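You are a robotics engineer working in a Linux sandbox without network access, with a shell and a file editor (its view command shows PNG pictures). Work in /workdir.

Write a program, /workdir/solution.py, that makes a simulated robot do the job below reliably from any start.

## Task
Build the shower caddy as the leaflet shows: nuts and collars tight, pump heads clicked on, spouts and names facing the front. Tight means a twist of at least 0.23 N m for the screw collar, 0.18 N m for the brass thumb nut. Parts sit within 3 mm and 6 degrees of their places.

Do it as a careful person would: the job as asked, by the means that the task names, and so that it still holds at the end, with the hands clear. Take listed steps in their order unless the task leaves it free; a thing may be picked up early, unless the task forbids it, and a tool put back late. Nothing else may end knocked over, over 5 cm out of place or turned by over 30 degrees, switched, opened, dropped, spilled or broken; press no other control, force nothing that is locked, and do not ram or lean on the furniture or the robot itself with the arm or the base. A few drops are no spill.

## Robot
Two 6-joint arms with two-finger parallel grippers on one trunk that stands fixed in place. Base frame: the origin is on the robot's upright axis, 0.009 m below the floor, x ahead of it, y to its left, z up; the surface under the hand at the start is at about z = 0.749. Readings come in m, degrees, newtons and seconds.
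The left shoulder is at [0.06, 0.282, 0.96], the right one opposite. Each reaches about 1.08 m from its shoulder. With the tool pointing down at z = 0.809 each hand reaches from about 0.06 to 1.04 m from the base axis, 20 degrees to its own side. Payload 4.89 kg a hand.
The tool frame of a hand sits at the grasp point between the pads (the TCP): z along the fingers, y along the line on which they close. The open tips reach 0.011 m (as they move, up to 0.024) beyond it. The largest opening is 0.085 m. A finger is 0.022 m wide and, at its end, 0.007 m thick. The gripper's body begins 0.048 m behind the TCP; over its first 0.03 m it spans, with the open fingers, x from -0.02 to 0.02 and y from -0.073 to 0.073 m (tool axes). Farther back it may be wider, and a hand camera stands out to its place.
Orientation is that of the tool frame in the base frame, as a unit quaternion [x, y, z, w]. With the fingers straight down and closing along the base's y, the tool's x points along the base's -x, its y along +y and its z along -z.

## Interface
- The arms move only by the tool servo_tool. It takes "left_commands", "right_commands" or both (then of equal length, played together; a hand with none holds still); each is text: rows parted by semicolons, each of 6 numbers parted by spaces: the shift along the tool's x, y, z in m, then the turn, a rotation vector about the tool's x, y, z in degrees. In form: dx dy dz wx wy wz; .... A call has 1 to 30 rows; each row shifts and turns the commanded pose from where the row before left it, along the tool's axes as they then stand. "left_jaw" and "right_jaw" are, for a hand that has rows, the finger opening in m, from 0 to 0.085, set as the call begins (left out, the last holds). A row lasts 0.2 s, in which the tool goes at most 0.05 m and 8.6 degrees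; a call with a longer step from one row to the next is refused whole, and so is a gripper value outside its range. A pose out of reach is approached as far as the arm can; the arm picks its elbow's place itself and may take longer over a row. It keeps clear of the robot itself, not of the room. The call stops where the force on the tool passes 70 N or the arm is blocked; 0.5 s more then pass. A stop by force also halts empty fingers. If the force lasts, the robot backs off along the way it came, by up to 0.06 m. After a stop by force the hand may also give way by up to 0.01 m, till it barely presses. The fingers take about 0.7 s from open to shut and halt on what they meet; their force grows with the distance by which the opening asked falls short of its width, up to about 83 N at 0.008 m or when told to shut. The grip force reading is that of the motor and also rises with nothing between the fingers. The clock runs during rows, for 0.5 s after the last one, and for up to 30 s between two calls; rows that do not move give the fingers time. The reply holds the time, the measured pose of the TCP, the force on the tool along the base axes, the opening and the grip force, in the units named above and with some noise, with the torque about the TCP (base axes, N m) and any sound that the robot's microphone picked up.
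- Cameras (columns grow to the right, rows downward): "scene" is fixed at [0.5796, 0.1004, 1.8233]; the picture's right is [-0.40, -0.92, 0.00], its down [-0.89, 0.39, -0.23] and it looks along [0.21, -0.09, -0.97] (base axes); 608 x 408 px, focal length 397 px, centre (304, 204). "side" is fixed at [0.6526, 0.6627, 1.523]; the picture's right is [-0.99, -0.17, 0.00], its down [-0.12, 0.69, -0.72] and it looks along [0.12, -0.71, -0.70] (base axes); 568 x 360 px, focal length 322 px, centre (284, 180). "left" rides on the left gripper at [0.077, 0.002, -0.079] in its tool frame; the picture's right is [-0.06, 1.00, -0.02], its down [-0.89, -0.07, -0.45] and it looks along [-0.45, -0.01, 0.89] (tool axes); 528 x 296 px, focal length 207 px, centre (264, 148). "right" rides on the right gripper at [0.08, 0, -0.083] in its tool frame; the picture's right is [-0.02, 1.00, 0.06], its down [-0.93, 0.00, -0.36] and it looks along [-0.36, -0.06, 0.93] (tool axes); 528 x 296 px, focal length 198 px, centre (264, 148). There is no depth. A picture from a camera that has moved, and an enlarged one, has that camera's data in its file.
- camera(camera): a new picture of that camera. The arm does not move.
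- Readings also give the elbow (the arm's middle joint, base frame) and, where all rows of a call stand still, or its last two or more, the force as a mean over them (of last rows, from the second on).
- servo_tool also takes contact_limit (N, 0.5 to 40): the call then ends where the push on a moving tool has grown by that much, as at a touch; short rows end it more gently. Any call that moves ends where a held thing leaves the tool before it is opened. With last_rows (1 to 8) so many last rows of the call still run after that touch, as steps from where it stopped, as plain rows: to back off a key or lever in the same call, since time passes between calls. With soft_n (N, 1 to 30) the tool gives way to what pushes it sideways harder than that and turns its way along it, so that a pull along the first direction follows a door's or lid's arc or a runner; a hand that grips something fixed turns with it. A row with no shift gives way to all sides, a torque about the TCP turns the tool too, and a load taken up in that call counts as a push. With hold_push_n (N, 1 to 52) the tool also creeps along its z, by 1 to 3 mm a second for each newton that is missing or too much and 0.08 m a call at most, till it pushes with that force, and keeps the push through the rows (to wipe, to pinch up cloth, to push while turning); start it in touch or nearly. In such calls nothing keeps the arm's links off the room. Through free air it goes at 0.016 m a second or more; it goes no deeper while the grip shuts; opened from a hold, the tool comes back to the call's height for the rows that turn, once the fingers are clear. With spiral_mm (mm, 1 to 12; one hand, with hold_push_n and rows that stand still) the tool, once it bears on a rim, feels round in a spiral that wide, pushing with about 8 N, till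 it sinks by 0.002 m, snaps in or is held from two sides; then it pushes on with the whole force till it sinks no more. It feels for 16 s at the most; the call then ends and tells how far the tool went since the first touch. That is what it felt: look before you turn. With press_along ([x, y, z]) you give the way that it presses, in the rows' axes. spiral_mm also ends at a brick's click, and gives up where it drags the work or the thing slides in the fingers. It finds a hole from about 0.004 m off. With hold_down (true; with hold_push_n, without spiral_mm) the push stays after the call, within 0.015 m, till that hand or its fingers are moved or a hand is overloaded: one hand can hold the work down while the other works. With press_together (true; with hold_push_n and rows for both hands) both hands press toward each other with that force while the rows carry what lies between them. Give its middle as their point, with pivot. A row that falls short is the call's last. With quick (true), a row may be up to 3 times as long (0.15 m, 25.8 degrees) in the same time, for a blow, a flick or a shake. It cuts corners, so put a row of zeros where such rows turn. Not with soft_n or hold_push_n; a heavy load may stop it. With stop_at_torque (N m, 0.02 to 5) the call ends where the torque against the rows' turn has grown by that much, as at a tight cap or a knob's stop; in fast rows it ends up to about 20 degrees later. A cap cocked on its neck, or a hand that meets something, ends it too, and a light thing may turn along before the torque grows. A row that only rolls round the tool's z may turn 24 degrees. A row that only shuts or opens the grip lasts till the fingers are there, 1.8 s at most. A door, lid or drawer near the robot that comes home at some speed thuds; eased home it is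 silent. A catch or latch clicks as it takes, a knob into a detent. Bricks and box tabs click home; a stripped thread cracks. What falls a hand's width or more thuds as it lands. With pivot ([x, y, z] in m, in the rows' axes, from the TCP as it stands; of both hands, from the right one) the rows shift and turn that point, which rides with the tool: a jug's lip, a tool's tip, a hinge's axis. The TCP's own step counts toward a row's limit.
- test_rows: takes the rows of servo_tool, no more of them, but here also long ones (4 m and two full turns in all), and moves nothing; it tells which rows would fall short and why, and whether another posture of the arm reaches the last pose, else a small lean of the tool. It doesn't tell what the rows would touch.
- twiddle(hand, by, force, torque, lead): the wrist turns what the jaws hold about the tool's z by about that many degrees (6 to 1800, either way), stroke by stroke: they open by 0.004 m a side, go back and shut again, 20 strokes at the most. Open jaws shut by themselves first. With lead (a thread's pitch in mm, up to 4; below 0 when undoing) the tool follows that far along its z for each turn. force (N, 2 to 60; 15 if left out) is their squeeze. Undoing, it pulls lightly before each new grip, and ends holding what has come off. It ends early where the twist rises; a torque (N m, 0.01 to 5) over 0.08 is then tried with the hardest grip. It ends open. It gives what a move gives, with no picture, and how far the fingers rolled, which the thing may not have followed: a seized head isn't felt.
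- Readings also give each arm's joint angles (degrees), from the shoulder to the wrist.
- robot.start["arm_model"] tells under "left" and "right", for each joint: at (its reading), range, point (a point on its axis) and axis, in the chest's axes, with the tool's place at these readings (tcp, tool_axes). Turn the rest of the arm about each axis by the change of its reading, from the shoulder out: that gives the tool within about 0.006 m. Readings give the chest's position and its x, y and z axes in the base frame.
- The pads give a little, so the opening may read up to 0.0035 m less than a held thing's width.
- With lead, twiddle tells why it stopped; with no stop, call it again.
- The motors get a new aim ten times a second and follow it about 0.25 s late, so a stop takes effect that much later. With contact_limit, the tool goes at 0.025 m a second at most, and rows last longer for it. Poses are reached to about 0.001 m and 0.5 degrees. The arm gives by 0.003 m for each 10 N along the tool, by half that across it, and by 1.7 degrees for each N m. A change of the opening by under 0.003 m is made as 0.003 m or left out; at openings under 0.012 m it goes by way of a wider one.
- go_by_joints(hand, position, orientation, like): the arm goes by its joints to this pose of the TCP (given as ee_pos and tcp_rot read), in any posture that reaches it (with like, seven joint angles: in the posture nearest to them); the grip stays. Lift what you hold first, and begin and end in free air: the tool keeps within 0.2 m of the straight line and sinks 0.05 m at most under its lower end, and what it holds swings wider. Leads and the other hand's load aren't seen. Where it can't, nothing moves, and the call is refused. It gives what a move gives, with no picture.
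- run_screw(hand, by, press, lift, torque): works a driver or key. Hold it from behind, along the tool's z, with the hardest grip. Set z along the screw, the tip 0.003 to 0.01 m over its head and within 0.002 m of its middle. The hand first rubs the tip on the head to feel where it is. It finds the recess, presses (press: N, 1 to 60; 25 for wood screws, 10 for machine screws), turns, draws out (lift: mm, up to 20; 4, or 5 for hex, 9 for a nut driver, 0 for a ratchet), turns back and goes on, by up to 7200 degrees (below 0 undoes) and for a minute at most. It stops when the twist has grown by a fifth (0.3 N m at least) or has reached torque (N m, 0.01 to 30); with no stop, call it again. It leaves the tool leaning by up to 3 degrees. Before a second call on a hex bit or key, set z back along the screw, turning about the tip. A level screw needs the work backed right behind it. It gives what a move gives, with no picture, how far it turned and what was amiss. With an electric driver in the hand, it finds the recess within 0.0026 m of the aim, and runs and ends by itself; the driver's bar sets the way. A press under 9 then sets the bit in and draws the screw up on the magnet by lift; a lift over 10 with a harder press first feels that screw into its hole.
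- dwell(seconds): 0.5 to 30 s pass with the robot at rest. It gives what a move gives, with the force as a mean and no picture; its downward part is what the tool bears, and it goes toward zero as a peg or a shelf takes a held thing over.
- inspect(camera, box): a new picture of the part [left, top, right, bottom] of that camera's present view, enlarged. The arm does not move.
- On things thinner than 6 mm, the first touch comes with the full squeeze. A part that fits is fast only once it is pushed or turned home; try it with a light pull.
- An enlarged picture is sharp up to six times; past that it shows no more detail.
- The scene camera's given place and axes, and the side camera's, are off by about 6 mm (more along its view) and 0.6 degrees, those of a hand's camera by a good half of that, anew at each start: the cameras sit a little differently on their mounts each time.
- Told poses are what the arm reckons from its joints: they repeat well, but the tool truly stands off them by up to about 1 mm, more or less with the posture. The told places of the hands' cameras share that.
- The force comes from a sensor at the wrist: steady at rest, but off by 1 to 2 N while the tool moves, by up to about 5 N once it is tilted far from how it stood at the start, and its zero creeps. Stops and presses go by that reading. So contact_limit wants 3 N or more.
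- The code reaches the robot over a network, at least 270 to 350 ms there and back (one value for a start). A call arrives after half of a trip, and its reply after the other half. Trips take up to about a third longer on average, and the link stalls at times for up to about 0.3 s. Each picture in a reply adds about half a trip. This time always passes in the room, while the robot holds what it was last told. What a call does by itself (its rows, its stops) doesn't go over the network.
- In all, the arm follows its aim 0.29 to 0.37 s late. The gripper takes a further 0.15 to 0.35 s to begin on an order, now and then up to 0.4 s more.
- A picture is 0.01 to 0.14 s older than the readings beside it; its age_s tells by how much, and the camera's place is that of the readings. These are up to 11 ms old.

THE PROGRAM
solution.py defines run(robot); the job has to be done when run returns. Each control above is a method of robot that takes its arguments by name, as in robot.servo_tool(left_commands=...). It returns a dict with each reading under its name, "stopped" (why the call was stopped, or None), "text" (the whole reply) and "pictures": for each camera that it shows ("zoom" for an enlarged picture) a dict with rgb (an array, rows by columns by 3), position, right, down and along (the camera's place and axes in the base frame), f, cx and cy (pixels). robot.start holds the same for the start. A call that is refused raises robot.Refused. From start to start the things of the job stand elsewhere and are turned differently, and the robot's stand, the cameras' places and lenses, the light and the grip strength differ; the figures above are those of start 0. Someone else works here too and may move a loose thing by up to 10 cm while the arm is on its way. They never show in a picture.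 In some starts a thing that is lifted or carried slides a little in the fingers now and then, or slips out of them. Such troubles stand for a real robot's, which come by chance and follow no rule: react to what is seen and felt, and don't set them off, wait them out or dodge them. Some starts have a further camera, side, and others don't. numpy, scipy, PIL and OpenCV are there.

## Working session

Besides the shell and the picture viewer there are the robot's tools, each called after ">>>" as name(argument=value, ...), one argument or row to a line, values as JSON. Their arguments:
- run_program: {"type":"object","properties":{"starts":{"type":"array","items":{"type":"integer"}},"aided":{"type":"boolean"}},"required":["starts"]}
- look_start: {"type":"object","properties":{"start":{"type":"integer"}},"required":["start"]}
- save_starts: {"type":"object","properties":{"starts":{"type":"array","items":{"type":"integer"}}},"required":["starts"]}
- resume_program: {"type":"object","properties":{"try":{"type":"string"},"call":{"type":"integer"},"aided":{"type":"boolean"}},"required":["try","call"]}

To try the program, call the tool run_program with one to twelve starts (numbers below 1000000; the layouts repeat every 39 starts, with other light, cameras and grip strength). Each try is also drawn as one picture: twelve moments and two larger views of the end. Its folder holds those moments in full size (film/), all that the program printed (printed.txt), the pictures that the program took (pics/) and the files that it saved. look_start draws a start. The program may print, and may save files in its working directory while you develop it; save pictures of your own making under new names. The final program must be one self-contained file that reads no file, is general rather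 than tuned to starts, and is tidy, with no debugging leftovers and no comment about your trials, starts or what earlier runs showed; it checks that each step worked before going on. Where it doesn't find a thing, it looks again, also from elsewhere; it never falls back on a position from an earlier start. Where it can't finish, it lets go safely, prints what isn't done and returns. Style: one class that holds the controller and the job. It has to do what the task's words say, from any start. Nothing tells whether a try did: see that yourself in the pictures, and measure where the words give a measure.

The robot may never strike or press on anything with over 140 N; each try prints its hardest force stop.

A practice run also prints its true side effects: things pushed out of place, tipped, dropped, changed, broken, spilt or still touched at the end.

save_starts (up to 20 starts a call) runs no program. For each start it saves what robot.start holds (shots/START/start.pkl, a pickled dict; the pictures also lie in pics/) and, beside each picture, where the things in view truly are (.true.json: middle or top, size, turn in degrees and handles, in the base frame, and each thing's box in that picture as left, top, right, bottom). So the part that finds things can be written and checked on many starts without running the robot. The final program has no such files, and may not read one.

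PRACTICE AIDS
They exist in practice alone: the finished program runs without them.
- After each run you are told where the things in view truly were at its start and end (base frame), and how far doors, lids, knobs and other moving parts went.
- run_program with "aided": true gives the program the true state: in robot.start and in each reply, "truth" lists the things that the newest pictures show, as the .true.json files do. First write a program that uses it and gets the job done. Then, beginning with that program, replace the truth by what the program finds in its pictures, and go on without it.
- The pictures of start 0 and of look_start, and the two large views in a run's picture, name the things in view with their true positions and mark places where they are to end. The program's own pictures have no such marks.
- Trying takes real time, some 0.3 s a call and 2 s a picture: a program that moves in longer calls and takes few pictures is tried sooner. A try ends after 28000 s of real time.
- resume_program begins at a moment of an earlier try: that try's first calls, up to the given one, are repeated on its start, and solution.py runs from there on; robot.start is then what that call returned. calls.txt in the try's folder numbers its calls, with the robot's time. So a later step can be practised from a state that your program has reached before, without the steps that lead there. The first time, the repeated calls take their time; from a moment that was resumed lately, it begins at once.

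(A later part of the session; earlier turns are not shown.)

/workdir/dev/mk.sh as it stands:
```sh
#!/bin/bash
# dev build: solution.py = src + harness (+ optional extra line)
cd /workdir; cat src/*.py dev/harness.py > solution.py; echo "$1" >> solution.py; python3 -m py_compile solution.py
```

```bash
cd /workdir; sed -n 1,300p src/e_look.py
```

```text
# ---------------------------------------------------------------- the job

class CaddyBuilder:
    """Finds the kit, brings the base within reach and puts the parts on in the leaflet's order."""

    APPROACH, RELEASE = 14, 8
    TRIES = 6
    COLOURS = ("green", "orange", "pink")
    MOVABLE = ("tray", "bottle", "nut", "collar", "head")
    LONG = ("tray", "plate")
    PARK = ((420, 600, 1100), 0, 0)
    LOOKOUTS = (((660, 170, 1080), 0, -8), ((780, 480, 1050), -50, -5), ((520, 520, 1100), -15, 0))

    def __init__(self, robot):
        self.robot = robot
        self.reading, self.tools = None, {}
        self.note(robot.start)
        self.lens = {camera: robot.start["pictures"][camera] for camera in ("scene", *HANDS)}
        self.mount = {hand: inverse(self.tool(hand)) @ camera_pose(self.lens[hand]) for hand in HANDS}
        self.fix = {camera: np.eye(4) for camera in self.lens}
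        self.cast, self.wood = {}, None
        self.scale = 1.0
        self.table = 740.0
        self.floor = np.full(MAP_SIZE, self.table, np.float32)
        self.things = []
        self.base = None
        self.held = None
        self.lost = []
        self.strength = 7.0
        self.grasps = {}
        self.steps = leaflet(self.COLOURS)

    # ------------------------------------------------------------ readings and pictures

    def note(self, reply):
        self.reading = reply
        for hand in HANDS:
            turn = np.degrees(Rotation.from_quat(reply[f"{hand}_tcp_rot"]).as_rotvec())
            self.tools[hand] = frame(1000 * np.array(reply[f"{hand}_ee_pos"]), turn)

    def tool(self, hand):
        return self.tools[hand]

    def gap(self, hand):
        return 1000 * self.reading[f"{hand}_finger_gap"]

    def force(self, hand):
        return np.array(self.reading[f"{hand}_contact_force"])

    def twist(self, hand):
        return self.reading[f"{hand}_wrist_torque"][2]

    def enlarge(self, camera, box):
        return self.robot.inspect(camera=camera, box=[int(edge) for edge in box])["pictures"]["zoom"]

    def develop(self, camera, picture):
        """Makes a view with the camera's true place, the fingers before it and the camera's colour cast taken out."""
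        view = new_view(camera, picture)
        view.pose = view.told @ self.fix[camera]
        if camera in HANDS:
            view.tool = view.told @ inverse(self.mount[camera])
            view.blockers = [(finger_shape(self.gap(camera)), view.tool)]
        if camera not in self.cast:
            pixels = project(view, np.mgrid[680:1050:8, -450:450:8, :1].reshape(3, -1).T + self.table * Z)
            tones = sample(view.tone, pixels[within(view, pixels)])
            blue = np.median(tones[tones[:, 0] < np.percentile(tones[:, 0], 30) + 0.08], axis=0)
            grey = commonest(tones[tones[:, 2] > blue[2], :2], blue[:2] + (0.39, 0))
            self.cast[camera] = Record(grey=np.float32((*grey, blue[2])), blue=blue[:2] - grey)
            if camera == "scene":
                self.wood = commonest(tones[:, :2] - grey, (0.54, 0.08))
        view.tone, view.blue, view.wood = view.tone - self.cast[camera].grey, self.cast[camera].blue, self.wood
        table = length(view.tone[::3, ::3, :2] - view.blue) < 0.06
        if table.mean() > 0.03:
            view.tone[..., 2] -= np.median(view.tone[::3, ::3, 2][table])
        return view

    def overview(self, camera):
        """All that a camera sees, twice enlarged."""
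        high, wide = np.array(self.lens[camera]["rgb"].shape[:2]) // 2
        tiles = [[self.enlarge(camera, (x, y, x + wide, y + high)) for x in (0, wide)] for y in (0, high)]
        whole = np.vstack([np.hstack([tile["rgb"] for tile in row]) for row in tiles])
        return camera, dict(tiles[0][0], rgb=whole)

    def close_up(self, hand, points, margin):
        """A hand camera's picture, enlarged as far as it still shows the points with a margin."""
        lens = self.lens[hand]
        local = apply(inverse(self.tool(hand) @ self.mount[hand] @ self.fix[hand]), points)
        depth = np.maximum(local[:, 2:], 40)
        size = np.array(lens["rgb"].shape[1::-1])
        low = np.maximum((lens["f"] * (local[:, :2] - margin) / depth).min(0) + size / 2, 0)
        high = np.minimum((lens["f"] * (local[:, :2] + margin) / depth).max(0) + size / 2, size)
        half = np.floor(size / 2 * np.clip(((high - low) / size).max(), 1 / 6, 1))
        middle = np.clip(np.round((low + high) / 2), half, size - half)
        view = self.develop(hand, self.enlarge(hand, (*(middle - half), *(middle + half))))
        self.tools[hand] = view.tool
        return view

    def survey(self):
        """Overviews by both hands from the lookouts, after one by the scene camera with the arms clear."""
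        pictures = []
        for lookout in self.LOOKOUTS:
            self.station_both(*lookout)
            pictures += [self.overview(hand) for hand in HANDS]
        self.station_both(*self.PARK)
        return [self.develop(*picture) for picture in [self.overview("scene"), *pictures]]

    # ------------------------------------------------------------ finding things

    def new_thing(self, name, colour=None):
        shape = np.array(SHAPES[name], float) * np.r_[[self.scale] * 8, 1]
        corners = np.vstack(hulls(shape))
        middle = (corners.min(0) + corners.max(0)) / 2 * (1, 1, 0.1 if name == "base" else 1)
        return Record(name=name, kind=KINDS[name], colour=colour or KINDS[name].colour, shape=shape,
                      hulls=hulls(shape), corners=corners, middle=middle, pose=None, seat=None, fast=False,
                      checked=False, astray=False, slack=self.APPROACH,
                      radius=length((corners - middle) * (1, 1, 0.3)).max())

    def resting(self, thing, astray=False):
        """The ways in which a thing may rest on the table, with its middle over the origin."""
        poses = [frame((self.table + level * self.scale) * Z) for level in thing.kind.stands[:1 + astray]]
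        for turn in thing.kind.lies if astray else ():
            lowest = apply(frame(turn=turn), thing.corners)[:, 2].min()
            poses.append(frame((self.table - lowest) * Z, turn))
        return [moved(pose, -apply(pose, thing.middle) * (1, 1, 0)) for pose in poses]

    def others(self, *but):
        return [thing for thing in self.things if not any(thing is other for other in but)]

    def explained(self, view, colour):
        """The pixels of the fingers and of the known things that show in a colour."""
        alike = ("brass", "orange") if colour == "brass" else (colour,)
        known = [outline for thing in self.things if thing.colour in alike
                 for outline in silhouette(view, thing, thing.pose)]
        known += [project(view, apply(place, hull)) for shape, place in view.blockers for hull in hulls(shape)]
        return fill(np.zeros(view.size[::-1], np.uint8), known, 1)

    def unexplained(self, view, colour):
        """A view without the edges, and the patches of a colour, that known things or the leaflet account for."""
        known = np.zeros_like(view.grain)
        for thing in self.things:
            found = seen_edges(view, thing.shape, thing.pose, self.screens(thing, thing.pose, 30), 2)
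            pixels, normals = edge_pixels(view, found, thing.pose)
            np.add.at(known, tuple(np.round(pixels).astype(int).T[::-1]), doubled(normals))
        known = cv2.GaussianBlur(known, (0, 0), 1.5)
        alike = np.minimum(30 * length(known), 1) * np.clip(7 * (unit(view.grain) * unit(known)).sum(-1) - 5.5, 0, 1)
        square = np.float32(view.centre + [(0, 0), (99, 0), (99, 99), (0, 99)])
        ground = np.float32(ground_plan(np.array([sight(view, pixel, self.table * Z) for pixel in square])))
        top = cv2.warpPerspective(np.uint8(self.table_top()), cv2.getPerspectiveTransform(ground, square), view.size)
        rest = shade(view, colour) & top & (1 - self.explained(view, colour))
        view = heeding(view, (1 - alike) * (0.4 + 0.6 * top if colour == "light" else 1))
        view.masks = {**view.masks, colour: rest} if colour == "light" else view.masks
        return view

    def table_top(self):
        return abs(self.floor - self.table - 24) < 25

    def blobs(self, view, thing):
        """The middle pixel and the half extent of each patch of the thing's colour that nothing known explains."""
        explained = cv2.dilate(self.explained(view, thing.colour), np.ones((7, 7)))
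        mask = cv2.morphologyEx(shade(view, thing.colour) & (1 - explained), cv2.MORPH_OPEN, np.ones((3, 3)))
        _, _, stats, middles = cv2.connectedComponentsWithStats(mask)
        top, least = self.table_top(), max(0.15 * np.prod(np.sort(np.ptp(thing.corners, axis=0))[:2]), 40)
        for (_, _, wide, high, area), pixel in zip(stats[1:], middles[1:]):
            point = sight(view, pixel, (self.table + thing.middle[2]) * Z)
            size = pixel_size(view, point)
            if 500 < point[0] < 1170 and top[cells(point)] and least < area * size ** 2 < 40 * thing.radius ** 2 + 9000:
                yield pixel, max(max(wide, high) * size, thing.astray * np.ptp(thing.corners, axis=0).max()) / 2

    def match(self, view, thing, rest, pixel, reach):
        """The best score and pose of a thing that rests so near a pixel, whichever way it is turned."""
        middle = sight(view, pixel, apply(rest, thing.middle))
        sides = thing.kind.sides * (2 if thing.name == "name" else 1) if rest[2, 2] > 0.9 else 1
        poses = frame(middle * (1, 1, 0)) @ about(Z, np.arange(0, 360 / sides, 10 if sides > 2 else 6)) @ rest
        return sweep(view, thing, poses, np.clip(reach, 15, 200))

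    def settle(self, views, thing, pose, reach=6, swing=4, depth=0.25, others=()):
        """Searches one or two views near a pose, then fits the thing to all views. Returns support and pose."""
        turns = [0] if thing.kind.sides == ROUND and abs(pose[2, 2]) > 0.9 else np.linspace(-swing, swing, 3 + swing)
        poses = moved(pose, turn=np.outer(turns, Z), pivot=apply(pose, thing.middle))
        starts = [sweep(view, thing, poses, reach, others=[*view.blockers, *others])[1] for view in views[:2]]
        tilt = 3 if thing.astray or thing.name == "pump" and not thing.seat else 0.1
        return max((refine(views, thing, start, (3, 3, depth, tilt, tilt, 3), others=others)
                    for start in starts + [pose] * (len(views) > 1)), key=lambda fit: fit[0])

    def lift(self, view, views, thing, pose):
        """Slides a pose along a view's line of sight, and tips it, until all views show the thing best."""
        middle = apply(pose, thing.middle)
        ray = view.pose[:3, 3] - middle
        hinge = unit(np.cross(ray, pose[:3, np.ptp(thing.corners, axis=0).argmax()]))
        tips, heights = np.mgrid[-27:28:3, -3:130 * self.scale:1.5].reshape(2, -1)
        guesses = moved(pose, np.outer(heights, ray / ray[2]), np.outer(tips, hinge), middle)
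        borne = self.borne(thing, guesses)
        scores = sum(support(each, seen_edges(each, thing.shape, pose, each.blockers, 6), guesses[borne])
                     for each in views if borne.any()) / len(views) - abs(tips[borne]) / 600
        return guesses[borne][scores.argmax()] if borne.any() else pose

    def borne(self, thing, poses):
        """Whether a thing in each of these poses has something under it and is not sunk in the table."""
        corners, chart = apply(poses, thing.corners), relief(np.minimum(self.floor, self.table + 12), self.things)
        return (headroom(widened(chart, 10), corners) < 10) & (corners[..., 2].min(-1) > self.table - 5)

    def sightings(self, view, views, things, hints):
        """Rated poses for those patches in a view, or places near the hints, that look most like one of the things."""
        hints = [(project(view, point), reach) for point, reach in hints]
        guesses = [(*self.match(view, thing, rest, pixel, reach), thing) for thing in things
                   for pixel, reach in [*hints, *self.blobs(view, thing)] for rest in self.resting(thing, thing.astray)]
        guesses += [(0.9, lost.pose, thing) for thing in things for lost in self.lost if lost.name == thing.name]
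        for score, pose, thing in sorted(guesses, key=lambda guess: -guess[0])[:7 * len(things)]:
            _, pose = self.settle([view], thing, pose)
            sigmas = (3, 3, 0.3, 0.1, 0.1, 3)
            if thing.astray:
                sigmas = (3, 3, 3, 6, 6, 4)
                _, pose = refine(views, thing, self.lift(view, views, thing, pose), sigmas)
            clear, pose = refine(views, thing, pose, sigmas, others=self.screens(thing, pose))
            seen, whole = (len(seen_edges(view, thing.shape, pose, each)) for each in (self.screens(thing, pose), ()))
            if seen > 0.25 * whole and (not thing.astray or self.borne(thing, pose)):
                yield Record(rating=clear + 0.3 * score, clear=clear, name=thing.name, pose=pose)

    def plausible(self, views, thing, pose, share=0.3):
        """Whether the place is vacant and has the thing's colour."""
        coloured = any(coverage(view, thing, pose, self.screens(thing, pose)) > share for view in views)
        return coloured and not self.taken(thing, pose)

    def spot(self, views, wanted):
        """Looks for the wanted things, all of one colour, and adds those that it finds to the known ones."""
        astray, fits, examined = wanted[0].astray, [], []
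        searched = [self.unexplained(view, wanted[0].colour) for view in views] if astray else views
        hints = [(lost.spot, 100) for lost in self.lost] + [(self.base.pose[:3, 3], 170)] if astray else []
        for view in searched:
            fits += self.sightings(view, searched, list({thing.name: thing for thing in wanted}.values()), hints)
            for fit in sorted(fits, key=lambda fit: -fit.rating):
                thing = next((thing for thing in wanted if thing.name == fit.name), None)
                least = (0.35 - 0.1 * astray) if view is searched[-1] else 0.52
                if not thing or fit.clear < least or not self.plausible(views, thing, fit.pose):
                    continue
                if astray:
                    middle = apply(fit.pose, thing.middle)
                    if len(examined) > 4 or any(length(middle - other) < 12 for other in examined):
                        continue
                    examined.append(middle)
                    thing, fit = self.examine(thing, fit.pose, wanted)
                if thing:
                    thing.pose = fit.pose
                    self.things.append(thing)
                    wanted = [other for other in wanted if other is not thing]
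            if not wanted:
                return

    def screens(self, thing, pose, near=170):
        """The shapes and poses of what stands near enough to hide the thing."""
        slot = [(np.array(block(60, 18, 0, 8 * self.scale) + hollow(60, 2.6, 1, 8)), pose)]
        around = [(other.shape, other.pose) for other in self.others(thing, self.held and self.held.thing)
                  if length((other.pose - pose)[:2, 3]) < near + other.radius]
        return around + slot * self.racked(thing, pose)

    def racked(self, thing, pose):
        """Whether this is a name plate that stands in its wooden rack."""
        return bool(thing.name == "name" and not thing.seat and pose[2, 2] > 0.9 and 3 < pose[2, 3] - self.table < 9)

    def fit(self, views, thing, reach):
        """Measures a thing that should be within reach of where it is thought to be."""
        depth = 0.25 if len(views) < 2 else 0.6 if thing.name == "tray" and not thing.astray else 2
        freedom = (depth, self.screens(thing, thing.pose))
        clear, pose = self.settle(views, thing, thing.pose, reach, 4, *freedom)
        if clear < 0.6:
            wider = self.settle(views, thing, thing.pose, 22, 16, *freedom)
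            clear, pose = wider if wider[0] > max(clear + 0.12, 0.5) else (clear, pose)
        shifted = (thing.name in self.LONG and thing is not self.landmark()
                   and weakest(views, thing, pose, self.screens(thing, pose)) < 0.15)
        if clear < 0.35 or shifted:
            if not thing.seat and thing is not self.base:
                self.lose(thing, thing.pose)
            raise RuntimeError(f"the {thing.name} is not where it should be")
        self.correct(thing, pose)
        if len(views) > 1 and thing.kind.stands == (0,) and not thing.seat and not thing.astray:
            self.level(thing)

    def level(self, thing):
        """Brings the table, and what lies loose on it, nearer to the height at which a thing is seen to stand."""
        shift = 0.3 * np.clip(thing.pose[2, 3] - self.table, -3, 3)
        self.table += shift
        self.floor += shift
        for other in self.others(thing, self.base):
            other.pose = moved(other.pose, shift * Z * (not other.seat))

    def lose(self, thing, pose):
        """Forgets a thing, but for where it last was."""
        if thing is self.base:
            thing.pose = frame((*pose[:2, 3], self.table), heading(pose) * Z)
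        else:
            self.things = self.others(thing)
            self.lost = [*self.lost[-2:], Record(name=thing.name, pose=thing.pose, spot=(*pose[:2, 3], self.table))]

    def correct(self, thing, pose):
        """Notes a thing's pose. With the base or the lock plate on it, the whole caddy shifts and turns."""
        if thing is self.base or thing is self.landmark():
            was = thing.pose
            shift, turn = (pose - was)[:3, 3] * (1, 1, 0), wrap(heading(pose) - heading(was)) * Z
```

```bash
cd /workdir; sed -n '301,$p' src/e_look.py
```

```text
            for other in self.things:
                if other.seat or other is self.base:
                    other.pose = moved(other.pose, shift, turn, was[:3, 3])
        thing.pose = pose

    def landmark(self):
        """The part by which the caddy is best seen from above."""
        return next((plate for plate in self.known("plate") if plate.seat), self.base)

    def find_caddy(self, views, pivot):
        """Measures the caddy, which may have been shifted or have turned about the pivot."""
        landmark, fits = self.landmark(), []
        for swing, reach in ((0, 4), (50, 14), (30, 110)):
            poses = moved(landmark.pose, turn=np.outer(np.arange(-swing, swing + 1, 2), Z), pivot=pivot)
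            fits.append(self.settle(views, landmark, sweep(views[0], landmark, poses, reach)[1], 8, 2))
        clear, pose = max(fits, key=lambda fit: fit[0])
        if clear < 0.3:
            raise RuntimeError("the caddy is not to be seen")
        self.correct(landmark, pose)

    def look_from(self, hand, poses, points, margin):
        """Close-ups of the points from each pose, the last one first. The hand stands at the first pose."""
        views = [self.close_up(hand, points, margin)]
        for pose in poses[1:]:
            self.steer(hand, pose)
            views.insert(0, self.close_up(hand, points, margin))
        return views

    def peer_at(self, thing, pose, height, turns=(0, -60, 60)):
        """Close-ups of where a thing would be in this pose, from where least of it is hidden."""
        middle, choices = apply(pose, thing.middle), []
        for hand in HANDS:
            clearance = self.clearance(hand, 85, 12)
            for turn, (tilt, rise) in itertools.product(turns, ((10, 0), (35, 0), (25, 90))):
                aim = frame(middle, turn * Z) @ about(Y, 10 - tilt) @ frame((height + rise + thing.radius) * Z)
                home = reachable(hand, aim @ about(Y, -10) @ DOWN)
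                home = reachable(hand, moved(home, max(20 - clearance(home), 0) * Z))
                effort = length((home - aim)[:3, 3]) + rise + tilt + abs(turn) / 2 - np.sign(middle[1]) * HANDS[hand]
                if clearance(home) > 10 and abs(posture(hand, home).spin) < FULL_SPIN - 10:
                    choices.append((self.outlook(hand, home, 85, thing, pose) / (150 + effort), hand, home))
        if not choices:
            raise RuntimeError(f"no hand can look at the {thing.name}")
        _, hand, home = max(choices, key=lambda choice: choice[0])
        poses = self.vantages(hand, home, 85, thing, pose)
        self.travel(hand, poses[0], 85)
        return self.look_from(hand, poses, apply(pose, thing.corners), 22)

    def locate(self, hand, thing, reach):
        """Measures a thing from where the hand is and from beside that. Returns the first picture."""
        poses = self.vantages(hand, self.tool(hand), self.gap(hand), thing, thing.pose)[::-1]
        views = self.look_from(hand, poses, self.visible(thing), reach + 3)[::-1]
        self.fit(views, thing, reach)
        return views[0]

    def visible(self, thing):
        """The corners of a thing, less those that are sunk in a bottle or a rack."""
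        low = 95 * self.scale if thing.name == "pump" and thing.pose[2, 2] > 0.9 else 0
        return apply(thing.pose, thing.corners[thing.corners[:, 2] >= low])

    def lettered(self, view, thing):
        """A name plate's pose, turned so that the lettering is on its front and, if that is in view, upright."""
        facing = np.sign(apply(inverse(thing.pose), view.pose[:3, 3])[1])
        face = np.mgrid[-21:21:0.25, :1, 10.5:22:0.5].T[:, 0] + 2 * facing * Y
        tones = np.log(sample(view.light, project(view, apply(thing.pose, self.scale * face))).sum(-1) + 0.003)
        strokes = abs(ndimage.gaussian_filter(tones, (2, 1)) - ndimage.gaussian_filter(tones, (2, 10))).mean(1)
        in_view = strokes.max() > 0.06
        pose = thing.pose @ about(Z, 180 * (in_view == (facing > 0)))
        if in_view and face[strokes.argmax(), 0, 2] < 13.5:
            return moved(pose, turn=180 * pose[:3, 1], pivot=apply(pose, thing.middle))
        return pose

    def read_name(self, thing):
        """Looks at a name plate's face and turns its pose so that the lettering is on its front."""
        along = thing.pose[:2, 0] * np.sign(thing.pose[1, 0])
        views = self.peer_at(thing, thing.pose, 45, [np.degrees(np.arctan2(-along[0], along[1]))])
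        self.fit(views, thing, 14)
        thing.pose, thing.checked = self.lettered(views[0], thing), True

    def map_floor(self, views):
        """Maps the table top, with the stands on it as low humps and the leaflet as a high one."""
        ground = np.dstack([np.moveaxis(np.indices(MAP_SIZE), 0, -1) * CELL + MAP_CORNER, np.full(MAP_SIZE, self.table)])
        bare = np.zeros(MAP_SIZE, np.uint8)
        for view in views:
            pixels = project(view, ground)
            bare |= sample(shade(view, "table"), pixels, cv2.INTER_NEAREST) & within(view, pixels)
        patches, _ = ndimage.label(narrowed(bare, 6))
        top = cv2.findNonZero((patches == 1 + np.bincount(patches.ravel())[1:].argmax()).astype(np.uint8))
        top = widened(fill(np.zeros(MAP_SIZE, np.uint8), [top[:, 0]], 1), 3)
        on_table = [thing for thing in self.things
                    if thing.name not in ("plate", "name") or apply(thing.pose, thing.middle)[2] < self.table + 9]
        loose = fill(0 * bare, [ground_plan(apply(thing.pose, thing.corners)) for thing in on_table], 1)
        unexplained = top & (1 - bare) & (1 - widened(loose, 8))
        self.floor = np.where(top, self.table, self.table - 50).astype(np.float32)
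        self.floor[widened(narrowed(unexplained, 3), 3) > 0] = self.table + 11 * self.scale
        self.floor[widened(narrowed(unexplained, 48), 68) & unexplained > 0] = self.table + 300

    def taken(self, thing, pose):
        """Whether a known thing, its through holes included, already fills the place."""
        core = apply(pose, thing.middle + 0.7 * (thing.corners - thing.middle))
        solids = [(other.shape[(other.shape[:, 8] > 0) | (other.shape[:, 4] > 0)], inverse(other.pose))
                  for other in self.others(thing) if other.name not in ("rack", "base")]
        return any(np.mean(distance(shape, apply(back, core)) < 1) > 0.15 for shape, back in solids)

    def missing(self):
        """New things for all of the kit that is not known, in groups that may be mistaken for each other."""
        groups = [[(name, None, 1)] for name in ("base", "plate", "tray", "rack")]
        groups += [[(name, colour, 1)] for name in ("bottle", "name") for colour in self.COLOURS]
        groups += [[("pump", None, 3)], [("head", None, 3), ("collar", None, 3)], [("nut", None, 2)]]
        groups = [[self.new_thing(name, colour) for name, colour, count in group
                   for _ in range(count - len(self.known(name, colour)))] for group in groups]
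        return [group for group in groups if group]

    def known(self, name, colour=None):
        return [thing for thing in self.things if thing.name == name and colour in (None, thing.colour)]

    def aim_at_fingers(self, hand, views):
        """Corrects a hand camera's place so that it sees the pads where they are."""
        pads = pad_edges(self.gap(hand))
        grain = cv2.GaussianBlur(sum(view.grain for view in views), (0, 0), 1.5)
        shifts = np.mgrid[-10:10.1:1, -10:10.1:0.8, -12:12.1:1].reshape(3, -1).T
        pixels = project(views[0], pads[::3, :3] - shifts[:, None], self.mount[hand])
        normals = edge_pixels(views[0], pads[::3], np.eye(4), self.mount[hand])[1]
        rough = moved(self.mount[hand], shifts[(sample(grain, pixels) * doubled(normals)).sum((1, 2)).argmax()])
        x = adjust([(view, pads) for view in views], lambda x: [(np.eye(4), moved(rough, x[:3], x[3:]))] * len(views),
                   (3, 3, 3, 0.3, 0.3, 0.3), (3, 2, 1.5, 1, 0.7))
        self.fix[hand] = inverse(self.mount[hand]) @ moved(rough, x[:3], x[3:])
        for view in views:
            view.pose = view.told @ self.fix[hand]

    def gauge(self, views):
        """Finds the base and, from where the hands' sight lines to it meet, the kit's size and the table's height."""
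        for view in views:
            guesses = []
            for self.scale in (0.94, 1.0, 1.06):
                base = self.new_thing("base")
                for pixel, reach in self.blobs(view, base):
                    score, pose = self.match(view, base, self.resting(base)[0], pixel, reach)
                    guesses += [(score, self.scale, base, pose @ about(Z, turn)) for turn in (0, 180)]
            fits = [(*self.settle([view], base, pose, 12, depth=20), scale, base)
                    for _, scale, base, pose in sorted(guesses, key=lambda guess: -guess[0])[:6]]
            clear, pose, self.scale, base = max(fits, key=lambda fit: fit[0], default=(0, None, 1.0, None))
            if clear > 0.4:
                break
        else:
            raise RuntimeError("the base is not to be seen")
        eye = view.pose[:3, 3]
        stretch = (self.table - eye[2]) / (pose[2, 3] - eye[2])
        self.scale *= stretch
        base, pose = self.new_thing("base"), moved(pose, (pose[:3, 3] - eye) * (stretch - 1))
        fits = [(view.pose[:3, 3], *self.settle([view], base, pose, 35, 2, 20)) for view in views]
        good = sorted(fits[1:], key=lambda fit: -fit[1])[:4]
        system = np.vstack([np.c_[np.eye(3), eye - seen[:3, 3]] for eye, _, seen in good])
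        *where, stretch = np.linalg.lstsq(system, np.concatenate([eye for eye, _, _ in good]), rcond=None)[0]
        self.scale, self.table = self.scale * stretch, where[2]
        base = self.new_thing("base")
        base.pose = frame(where, heading(good[0][2]) * Z)
        self.base, self.things = base, [base]
        eye, _, seen = fits[0]
        views[0].pose = moved(views[0].pose, where - (eye + (seen[:3, 3] - eye) * stretch))
        self.fix["scene"] = inverse(views[0].told) @ views[0].pose

    def calibrate(self, views, things):
        """Fits the cameras' places, the kit's size and the table's height to the pads and to these things."""
        cameras = list(self.fix)
        items = [(view, i, seen_edges(view, thing.shape, thing.pose, view.blockers + self.screens(thing, thing.pose), 6))
                 for view in views for i, thing in enumerate(things)]
        items = [item for item in items if len(item[2]) >= 12]
        items += [(view, None, pad_edges(self.gap(view.camera))) for view in views if view.camera in HANDS]

        def unpack(x):
            fixes = {camera: self.fix[camera] @ frame(part[:3], part[3:])
                     for camera, part in zip(cameras, x[2:20].reshape(3, 6))}
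            return fixes, [moved(thing.pose, (dx, dy, x[1]), turn * Z)
                           for thing, (dx, dy, turn) in zip(things, x[20:].reshape(-1, 3))]

        def place(x):
            fixes, poses = unpack(x)
            grow = np.diag([1 + x[0]] * 3 + [1])
            return [(view.tool if i is None else poses[i] @ grow, view.told @ fixes[view.camera]) for view, i, _ in items]

        sigmas = [0.02, 5] + [10] * 3 + [0.6] * 3 + ([2] * 3 + [0.3] * 3) * 2 + [3, 3, 1] * len(things)
        x = adjust([(view, found) for view, _, found in items], place, sigmas, (3, 2, 1.5, 1, 1))
        self.fix, poses = unpack(x)
        self.scale, self.table = self.scale * (1 + x[0]), self.table + x[1]
        for thing in self.things:
            vars(thing).update(vars(self.new_thing(thing.name, thing.colour)), pose=moved(thing.pose, x[1] * Z))
        for thing, pose in zip(things, poses):
            thing.pose = pose
        for view in views:
            view.pose = view.told @ self.fix[view.camera]

    def first_look(self):
        views = self.survey()
        for hand in HANDS:
            self.aim_at_fingers(hand, [view for view in views if view.camera == hand])
        self.gauge(views)
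        self.calibrate(views, self.things)
        for name in ("plate", "tray"):
            self.spot(views, [self.new_thing(name)])
        self.calibrate(views, self.things)
        for group in self.missing():
            if group[0].name in ("rack", "bottle"):
                self.spot(views, group)
        self.map_floor(views)
        for group in self.missing():
            self.spot(views, group)
        self.calibrate(views, [thing for thing in self.things if thing.name in ("base", "plate", "collar", "nut")])
        self.map_floor(views)
        if self.missing():
            self.review()

    def review(self):
        """Looks the table over again: forgets what is not where it was, and finds what is missing."""
        views = self.survey()
        self.find_caddy(views, self.base.pose[:3, 3])
        for thing in self.others(self.base):
            if not thing.seat:
                clear, _ = refine(views, thing, thing.pose, (2, 2, 0.3, 0.1, 0.1, 2),
                                  others=self.screens(thing, thing.pose))
                if clear < 0.4:
                    self.lose(thing, thing.pose)
        for group in self.missing():
            for thing in group:
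                thing.astray = thing.name != "rack"
            self.spot(views, group)
        if not self.missing():
            self.map_floor(views)

    def examine(self, thing, rough, wanted):
        """Looks from near at what may be a stray thing. Returns which of the wanted it is, if any, and how it lies."""
        views, kinds = self.peer_at(thing, rough, 60), {other.name: other for other in wanted}
        searched = [self.unexplained(view, thing.colour) for view in views]
        clear, pose = self.settle(searched, thing, rough, depth=3, others=self.screens(thing, rough))
        fits = [Record(clear=clear + 0.02, name=thing.name, pose=pose),
                *self.sightings(searched[0], searched, list(kinds.values()), [(apply(rough, thing.middle), 40)])]
        for fit in sorted(fits, key=lambda fit: -fit.clear):
            thing = kinds[fit.name]
            if (fit.clear > 0.45 and self.plausible(views, thing, fit.pose, 0.4)
                    and weakest(views, thing, fit.pose, self.screens(thing, fit.pose)) > 0.2):
                return thing, fit
        return None, None
```

```bash
cd /workdir; cat src/d_plan.py
```

```text
# ---------------------------------------------------------------- reach and room

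CELL, MAP_CORNER, MAP_SIZE = 1.5, np.array([400, -900]), (640, 1200)
FULL_SPAN, FULL_SPIN, FULL_LEAN = 806, 170, 52
STILL, DOWN = np.eye(4), about(Y, 180)
HAND_SKIN = skin(HAND_SHAPE, 16)


def cells(points):
    index = np.clip((points[..., :2] - MAP_CORNER) / CELL + 0.5, 0, np.array(MAP_SIZE) - 1).astype(int)
    return index[..., 0], index[..., 1]


def ground_plan(corners):
    return ((corners[:, :2] - MAP_CORNER) / CELL)[:, ::-1]


def widened(chart, margin):
    size = 2 * round(margin / CELL) + 1
    return cv2.dilate(chart, cv2.getStructuringElement(cv2.MORPH_ELLIPSE, (size, size)))


def narrowed(mask, margin):
    return 1 - widened(1 - mask, margin)


def relief(floor, things):
    """The height map of these things on the floor."""
    chart = floor.copy()
    for corners in sorted((apply(thing.pose, hull) for thing in things for hull in thing.hulls),
                          key=lambda corners: corners[:, 2].max()):
        fill(chart, [ground_plan(corners)], float(corners[:, 2].max()))
    for tray in (thing for thing in things if thing.name == "tray"):
        inside = apply(tray.pose, hulls(abs(tray.shape))[1])
        fill(chart, [ground_plan(inside)], float(inside[:, 2].min()))
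    return np.maximum(chart, floor)


def underside(shape):
    """Points over the bottom and the sides of a shape."""
    x, y, a, b, z, _, r, _, _ = shape[0]
    grid = np.mgrid[-a:a + 0.1:16, -b:b + 0.1:16, :1].reshape(3, -1).T
    return np.vstack([grid + (x, y, z), skin(shape, 16)])


def headroom(chart, points):
    """How far the lowest of each set of points lies above a height map."""
    return (points[..., 2] - chart[cells(points)]).min(-1, initial=999)


def posture(hand, tools):
    """For tool poses: the arm's span, the last joint's angle, the way out from the shoulder, the arm's underside."""
    side = HANDS[hand]
    shoulder = np.array([60, 420 * side, 960])
    wrist = tools[..., :3, 3] - 242 * tools[..., :3, 2] - shoulder
    swing = np.arctan2(wrist[..., 1], wrist[..., 0]) + side * np.arcsin(134 / np.maximum(length(wrist[..., :2]), 134))
    outward = np.stack([np.cos(swing), np.sin(swing), 0 * swing], -1)
    across = np.cross(Z, outward)
    link = unit(np.cross(tools[..., :3, 2], across))
    forearm = wrist - 100 * link + 134 * side * across
    spin = np.degrees(np.arctan2((link * tools[..., :3, 1]).sum(-1), -(link * tools[..., :3, 0]).sum(-1)))
    underside = [share * forearm - side * aside * across - 52 * Z
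                 for share in (1.04, 1, 0.95, 0.89, 0.83, 0.77) for aside in range(-50, 180 if share > 0.9 else 50, 45)]
    return Record(span=length(forearm), spin=spin, outward=outward, underside=shoulder + np.stack(underside, -2))


def grasps(thing, scale):
    """All tool poses, in the thing's frame, that pinch it. Those of one family differ only by its symmetry."""
    found, outside = [], skin(thing.shape, 16)
    for hold in thing.kind.grips:
        closing, tilt = (grid.ravel() for grid in np.meshgrid(np.r_[hold.closing, hold.closing + 180], hold.tilts))
        fingers = finger_shape(hold.width * scale + 2)
        sin, cos = abs(np.sin(np.radians(tilt))), np.cos(np.radians(tilt))
        aside = np.maximum(11 - hold.room * scale / (2 * sin + 1e-9), 0)
        depth = (hold.room * scale - (11 - aside) * sin) / cos
        on_pad = np.c_[-np.sign(tilt) * aside, 0 * tilt, tip(hold.width * scale) - depth]
        poses = (frame(hold.point * scale, hold.roll * Y) @ about(Z, closing - 90) @ about(Y, 180 + hold.flip + tilt)
                 @ frame(-on_pad))
        blinding = np.maximum(75 - distance(abs(thing.shape), apply(poses, CAMERA)), 0)
        costs = hold.cost + 0.5 * abs(tilt) + 2 * blinding
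        found += [Record(pose=pose, hold=hold, point=hold.point * scale, width=hold.width * scale, closing=turn,
                         tilt=slant, cost=cost,
                         family=(*np.round(back[:3, 3], 1), slant + hold.flip, turn % (360 // thing.kind.sides)))
                  for pose, back, turn, slant, cost in zip(poses, inverse(poses), closing, tilt, costs)
                  if distance(HAND_SHAPE, apply(back, outside)).min() > 6
                  and (hold.flip % 180 == 0 or distance(fingers, apply(back, outside)).min() > 0)]
    return found


def strain(hand, tools, opening, charts, lift):
    """A cost for each tool pose, for reach and for tight quarters; infinite where the hand cannot get there."""
    low, high = posture(hand, tools), posture(hand, moved(tools, lift * Z))
    span = np.maximum(low.span, high.span)
    cost = np.maximum(span - 770, 0) / 3 + (low.spin / 60) ** 2 + 60 * abs(tools[:, 2, 1])
    cost[(span > FULL_SPAN) | (span < 300) | (abs(low.spin) > FULL_SPIN) | (lean(tools) > FULL_LEAN)] = np.inf
    live = np.isfinite(cost)
    fingers = apply(tools[live], skin(finger_shape(opening), 6))
    body = np.concatenate([apply(tools[live], HAND_SKIN), low.underside[live]], axis=1)
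    for points, margin, room, price in ((fingers, 2, 0.3, np.inf), (fingers, 5, 0.3, 12), (fingers, 10, 0.3, 4),
                                        (body, 10, 6, np.inf), (body, 20, 16, 10)):
        cost[live] += np.where(headroom(charts[margin], points) < room, price, 0)
    return cost


def such(ways, test):
    """Those picks or places whose grasp passes a test."""
    return {key: (cost, grasp) for key, (cost, grasp) in ways.items() if test(grasp)}


def pair(picks, places):
    """The cheapest plan to take a thing by one of the picks and set it down by one of the places."""
    plans = [Record(cost=cost + places[key][0] + grasp.cost, hand=key[0], pick=grasp, place=places[key][1])
             for key, (cost, grasp) in picks.items() if key in places]
    return min(plans, key=lambda plan: plan.cost, default=None)


def glide(hand, start, goal, shares):
    """Poses on the way between two poses; the hand turns the way round that its last joint allows."""
    ends = np.array([start, goal])
    headings = heading(ends @ DOWN)
    leans = turn_between(about(Z, headings) @ DOWN, ends)
    arms = posture(hand, ends)
    wanted = np.diff(np.degrees(np.arctan2(arms.outward[:, 1], arms.outward[:, 0])) - arms.spin)[0]
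    twist = wanted + wrap(headings[1] - headings[0] - wanted)
    blend = np.c_[1 - shares, shares]
    return frame(blend @ ends[:, :3, 3], blend @ leans) @ about(Z, headings[0] + shares * twist) @ DOWN


def straight(start, goal, step=40.0, turn=7.5):
    """The poses, one for each row, that lead from the start to the goal."""
    shift, rotation = goal[:3, 3] - start[:3, 3], turn_between(start, goal)
    count = int(max(length(shift) / step, length(rotation) / turn)) + 1
    shares = np.arange(1, count + 1)[:, None] / count
    return list(moved(start, shares * shift, shares * rotation))


def eased(start, goal):
    """As straight, but with a short first and last row."""
    shift, rotation = goal[:3, 3] - start[:3, 3], turn_between(start, goal)
    if length(shift) < 12:
        return straight(start, goal)
    share = min(8 / length(shift), 0.3)
    first, last = (moved(start, part * shift, part * rotation) for part in (share, 1 - share))
    return straight(start, first) + straight(first, last) + straight(last, goal)


def steps_along(poses):
    return list(inverse(np.array(poses[:-1])) @ np.array(poses[1:]))


def station(hand, point, turn, tilt):
    """A tool pose given for the left hand, mirrored for the right one."""
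    return frame(np.multiply(point, (1, HANDS[hand], 1)), HANDS[hand] * turn * Z) @ about(Y, -tilt) @ DOWN


def reachable(hand, tools):
    """Tool poses drawn back toward the shoulder as far as they are out of reach."""
    arms = posture(hand, tools)
    return moved(tools, -np.maximum(arms.span - FULL_SPAN - 5, 0)[..., None] * arms.outward)


def route(hand, start, goal, room, via=()):
    """Poses that rise, cross by way of some points and stop over the goal. room(tools): how far each could sink."""
    corners = np.array([start[:3, 3], *via, goal[:3, 3]])
    marks = np.cumsum([0, *length(np.diff(corners[:, :2], axis=0)) + 0.01])
    count = max(len(straight(start, goal)), int(marks[-1] / 40) + 1) + 1
    while length(turn_between(*np.swapaxes([glide(hand, start, goal, np.array([i, i + 1]) / count)
                                            for i in (0, count // 2, count - 1)], 0, 1))).max() > 7.5:
        count += 2
    shares = np.linspace(0, 1, 6 * count + 1)
    dense = glide(hand, start, goal, shares)
    dense[:, :2, 3] = np.transpose([np.interp(shares * marks[-1], marks, corners[:, i]) for i in (0, 1)])
    for _ in range(3):
        least = dense[:, 2, 3] - room(dense)
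        least[[0, -1]] = np.maximum(least[[0, -1]], (start[2, 3], goal[2, 3]))
        least = ndimage.maximum_filter1d(least, 13)
        dense[:, 2, 3] = np.minimum(np.maximum.accumulate(least), np.maximum.accumulate(least[::-1])[::-1])
        if posture(hand, dense).span.max() < FULL_SPAN + 7:
            break
        dense = reachable(hand, dense)
    return dense[::6]
```

```bash
cd /workdir/dev; grep -n -B1 -A14 "DROP" harness.py | cut -c1-240 | head -70; cat t23.py
```

```text
69-def _tr(s, hand, goal, jaw=None):
70:    D = globals().get('DROP', [])
71-    if s.held and s.held.thing.name in D and not hasattr(s.held.thing, 'ex') and not s.held.thing.astray:
72-        D.remove(s.held.thing.name); _S.rng = _S.rng or np.random.default_rng(int(s.table * 1000)); way = s.path(hand, goal, s.gap(hand))
73:        k = min(int(_S.rng.integers(3, 11)), max(len(way) - 3, 1)); s.lead(hand, way[:k]); _say('DROP', s.held.thing.name, _P(s.in_hand()))
74-        s.lead(hand, way[k:k + 4] or way[-1:], jaw=s.gap(hand) + 9); s.dropped()
75-    _travel(s, hand, goal, jaw)
76-CaddyBuilder.travel = _tr
77-_wrap('stopover', None, lambda s, m, r, *a: r and _say('STOP', _P(r[0])))
78-_wrap('lettered', None, lambda s, m, r, v, t: _say('NAME', t.colour, turn_between(t.pose, r)))
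79-_wrap('twist', None, lambda s, m, r, h: _S.tw.append(r)); _S.tw = []
80-_wrap('tighten', lambda s, *a: _S.tw.clear(), lambda s, m, r, h, *a: _say('TIGHT', r, 'grip %.0f' % s.reading[h + '_gripper_force'], *_S.tw))
81-_wrap('find_caddy', lambda s, *a: s.base.pose, lambda s, m, r, *a: _say('FOLLOW', (s.base.pose - m)[:3, 3], turn_between(m, s.base.pose)))
82-for _n in ('take', 'insert', 'screw', 'click_on', 'bring_base', 'put_down', 'build'): _wrap(_n)
83-def run(robot):
84-    c = _S.c = CaddyBuilder(_R(robot))
85-    if 'STEPS' in globals(): c.steps = [c.steps[i] for i in STEPS]
86-    if globals().get('LAX'):
87-        CaddyBuilder.screw = lambda s, t: setattr(t, 'fast', True); ps = c.persist
from sim import *
ORDER=['base','rack','tray','bottle','plate','nut','pump','collar','head','name']
def one(a):
    nm,k=a; c=state('033_82','end'); c.things=[t for t in c.things if ORDER.index(t.name)<ORDER.index(nm) or t.name=='name' and nm=='none']; t=c.new_thing(nm,'green' if nm=='name' else None); t.astray=True
    low=relief(c.floor,[o for o in c.things if o.name in ('base','tray','bottle','rack')]); full=relief(c.floor,c.things); rest=c.resting(t,True)[k]; rng=np.random.default_rng(1)
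    i,j=cells(c.base.pose[:3,3]); im=cv2.resize(np.uint8(np.clip((full-c.table)**1*1.5+60,0,255)),None,fx=2,fy=2,interpolation=0)[...,None].repeat(3,2); n=ok=0
    for x in range(0,190,11):
        for y in range(-99,110,11):
            P=frame(apply(c.base.pose,np.array([x,y,0.]))*(1,1,0))@about(Z,rng.uniform(0,360))@rest; pts=apply(P,skin(t.shape,5)); P=moved(P,-headroom(low,pts)*Z)
            if P[2,3]>c.table+45 or apply(P,t.corners)[:,2].min()-widened(low,4)[cells(apply(P,t.middle))]>7: continue
            t.pose=P; c.things.append(t); g=bool(c.picks(t)); c.things.pop(); n+=1; ok+=g; a_,b_=cells(apply(P,t.middle)); cv2.circle(im,(2*int(b_),2*int(a_)),4,(0,200,0) if g else (0,0,255),-1)
    im=im[2*i-170:2*i+170,2*j-280:2*j+20][::-1,::-1].copy(); cv2.putText(im,'%s%d %d/%d'%(nm,k,ok,n),(4,14),0,.5,(0,255,255),1); return im
ims=mp.Pool(2).map(one,[('nut',0),('nut',1),('collar',0),('head',0),('head',2),('name',2),('pump',1),('nut',2)])
cv2.imwrite('/workdir/view/a.png',np.vstack([np.hstack(ims[:4]),np.hstack(ims[4:])]))
```

```bash
cd /workdir/dev; sed -i 's/k = min(int(_S.rng.integers(3, 11)), max(len(way) - 3, 1))/k = min(int(_S.rng.integers(4, 13)), max(len(way) - 2, 1))/' harness.py; tail -8 harness.py | cut -c1-250; ./mk.sh "DROP=['tray','bottle','plate','nut','pump','collar','head','name']; LAX=1"
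```

```text
    _say('END real %.0f cpu %.0f' % (_t.time() - _S.t0, _t.process_time())); _dump(c, 'end')
def resumed(robot, run, tag):
    """builder with the pickled state of an earlier run"""
    d = '/workdir/runs/' + run.replace('_', '_start') + '/ov/'; r = _R(robot); now = robot.start
    r.start = _p.load(open('/workdir/shots/%d/start.pkl' % (int(run.split('_')[1]) % 39), 'rb')); c = _S.c = CaddyBuilder(r)
    vars(c).update(_p.load(open(d + 'first.pkl', 'rb'))); vars(c).update(_p.load(open(d + ('%04d' % tag if isinstance(tag, int) else tag) + '.pkl', 'rb'))); c.note(now); _S.k = 0
    for t in c.things: vars(t).update({k: v for k, v in vars(c.new_thing(t.name, t.colour)).items() if k not in ('pose', 'seat', 'checked', 'fast', 'astray') or not hasattr(t, k)})
    _dump(c, 'first'); return c
```

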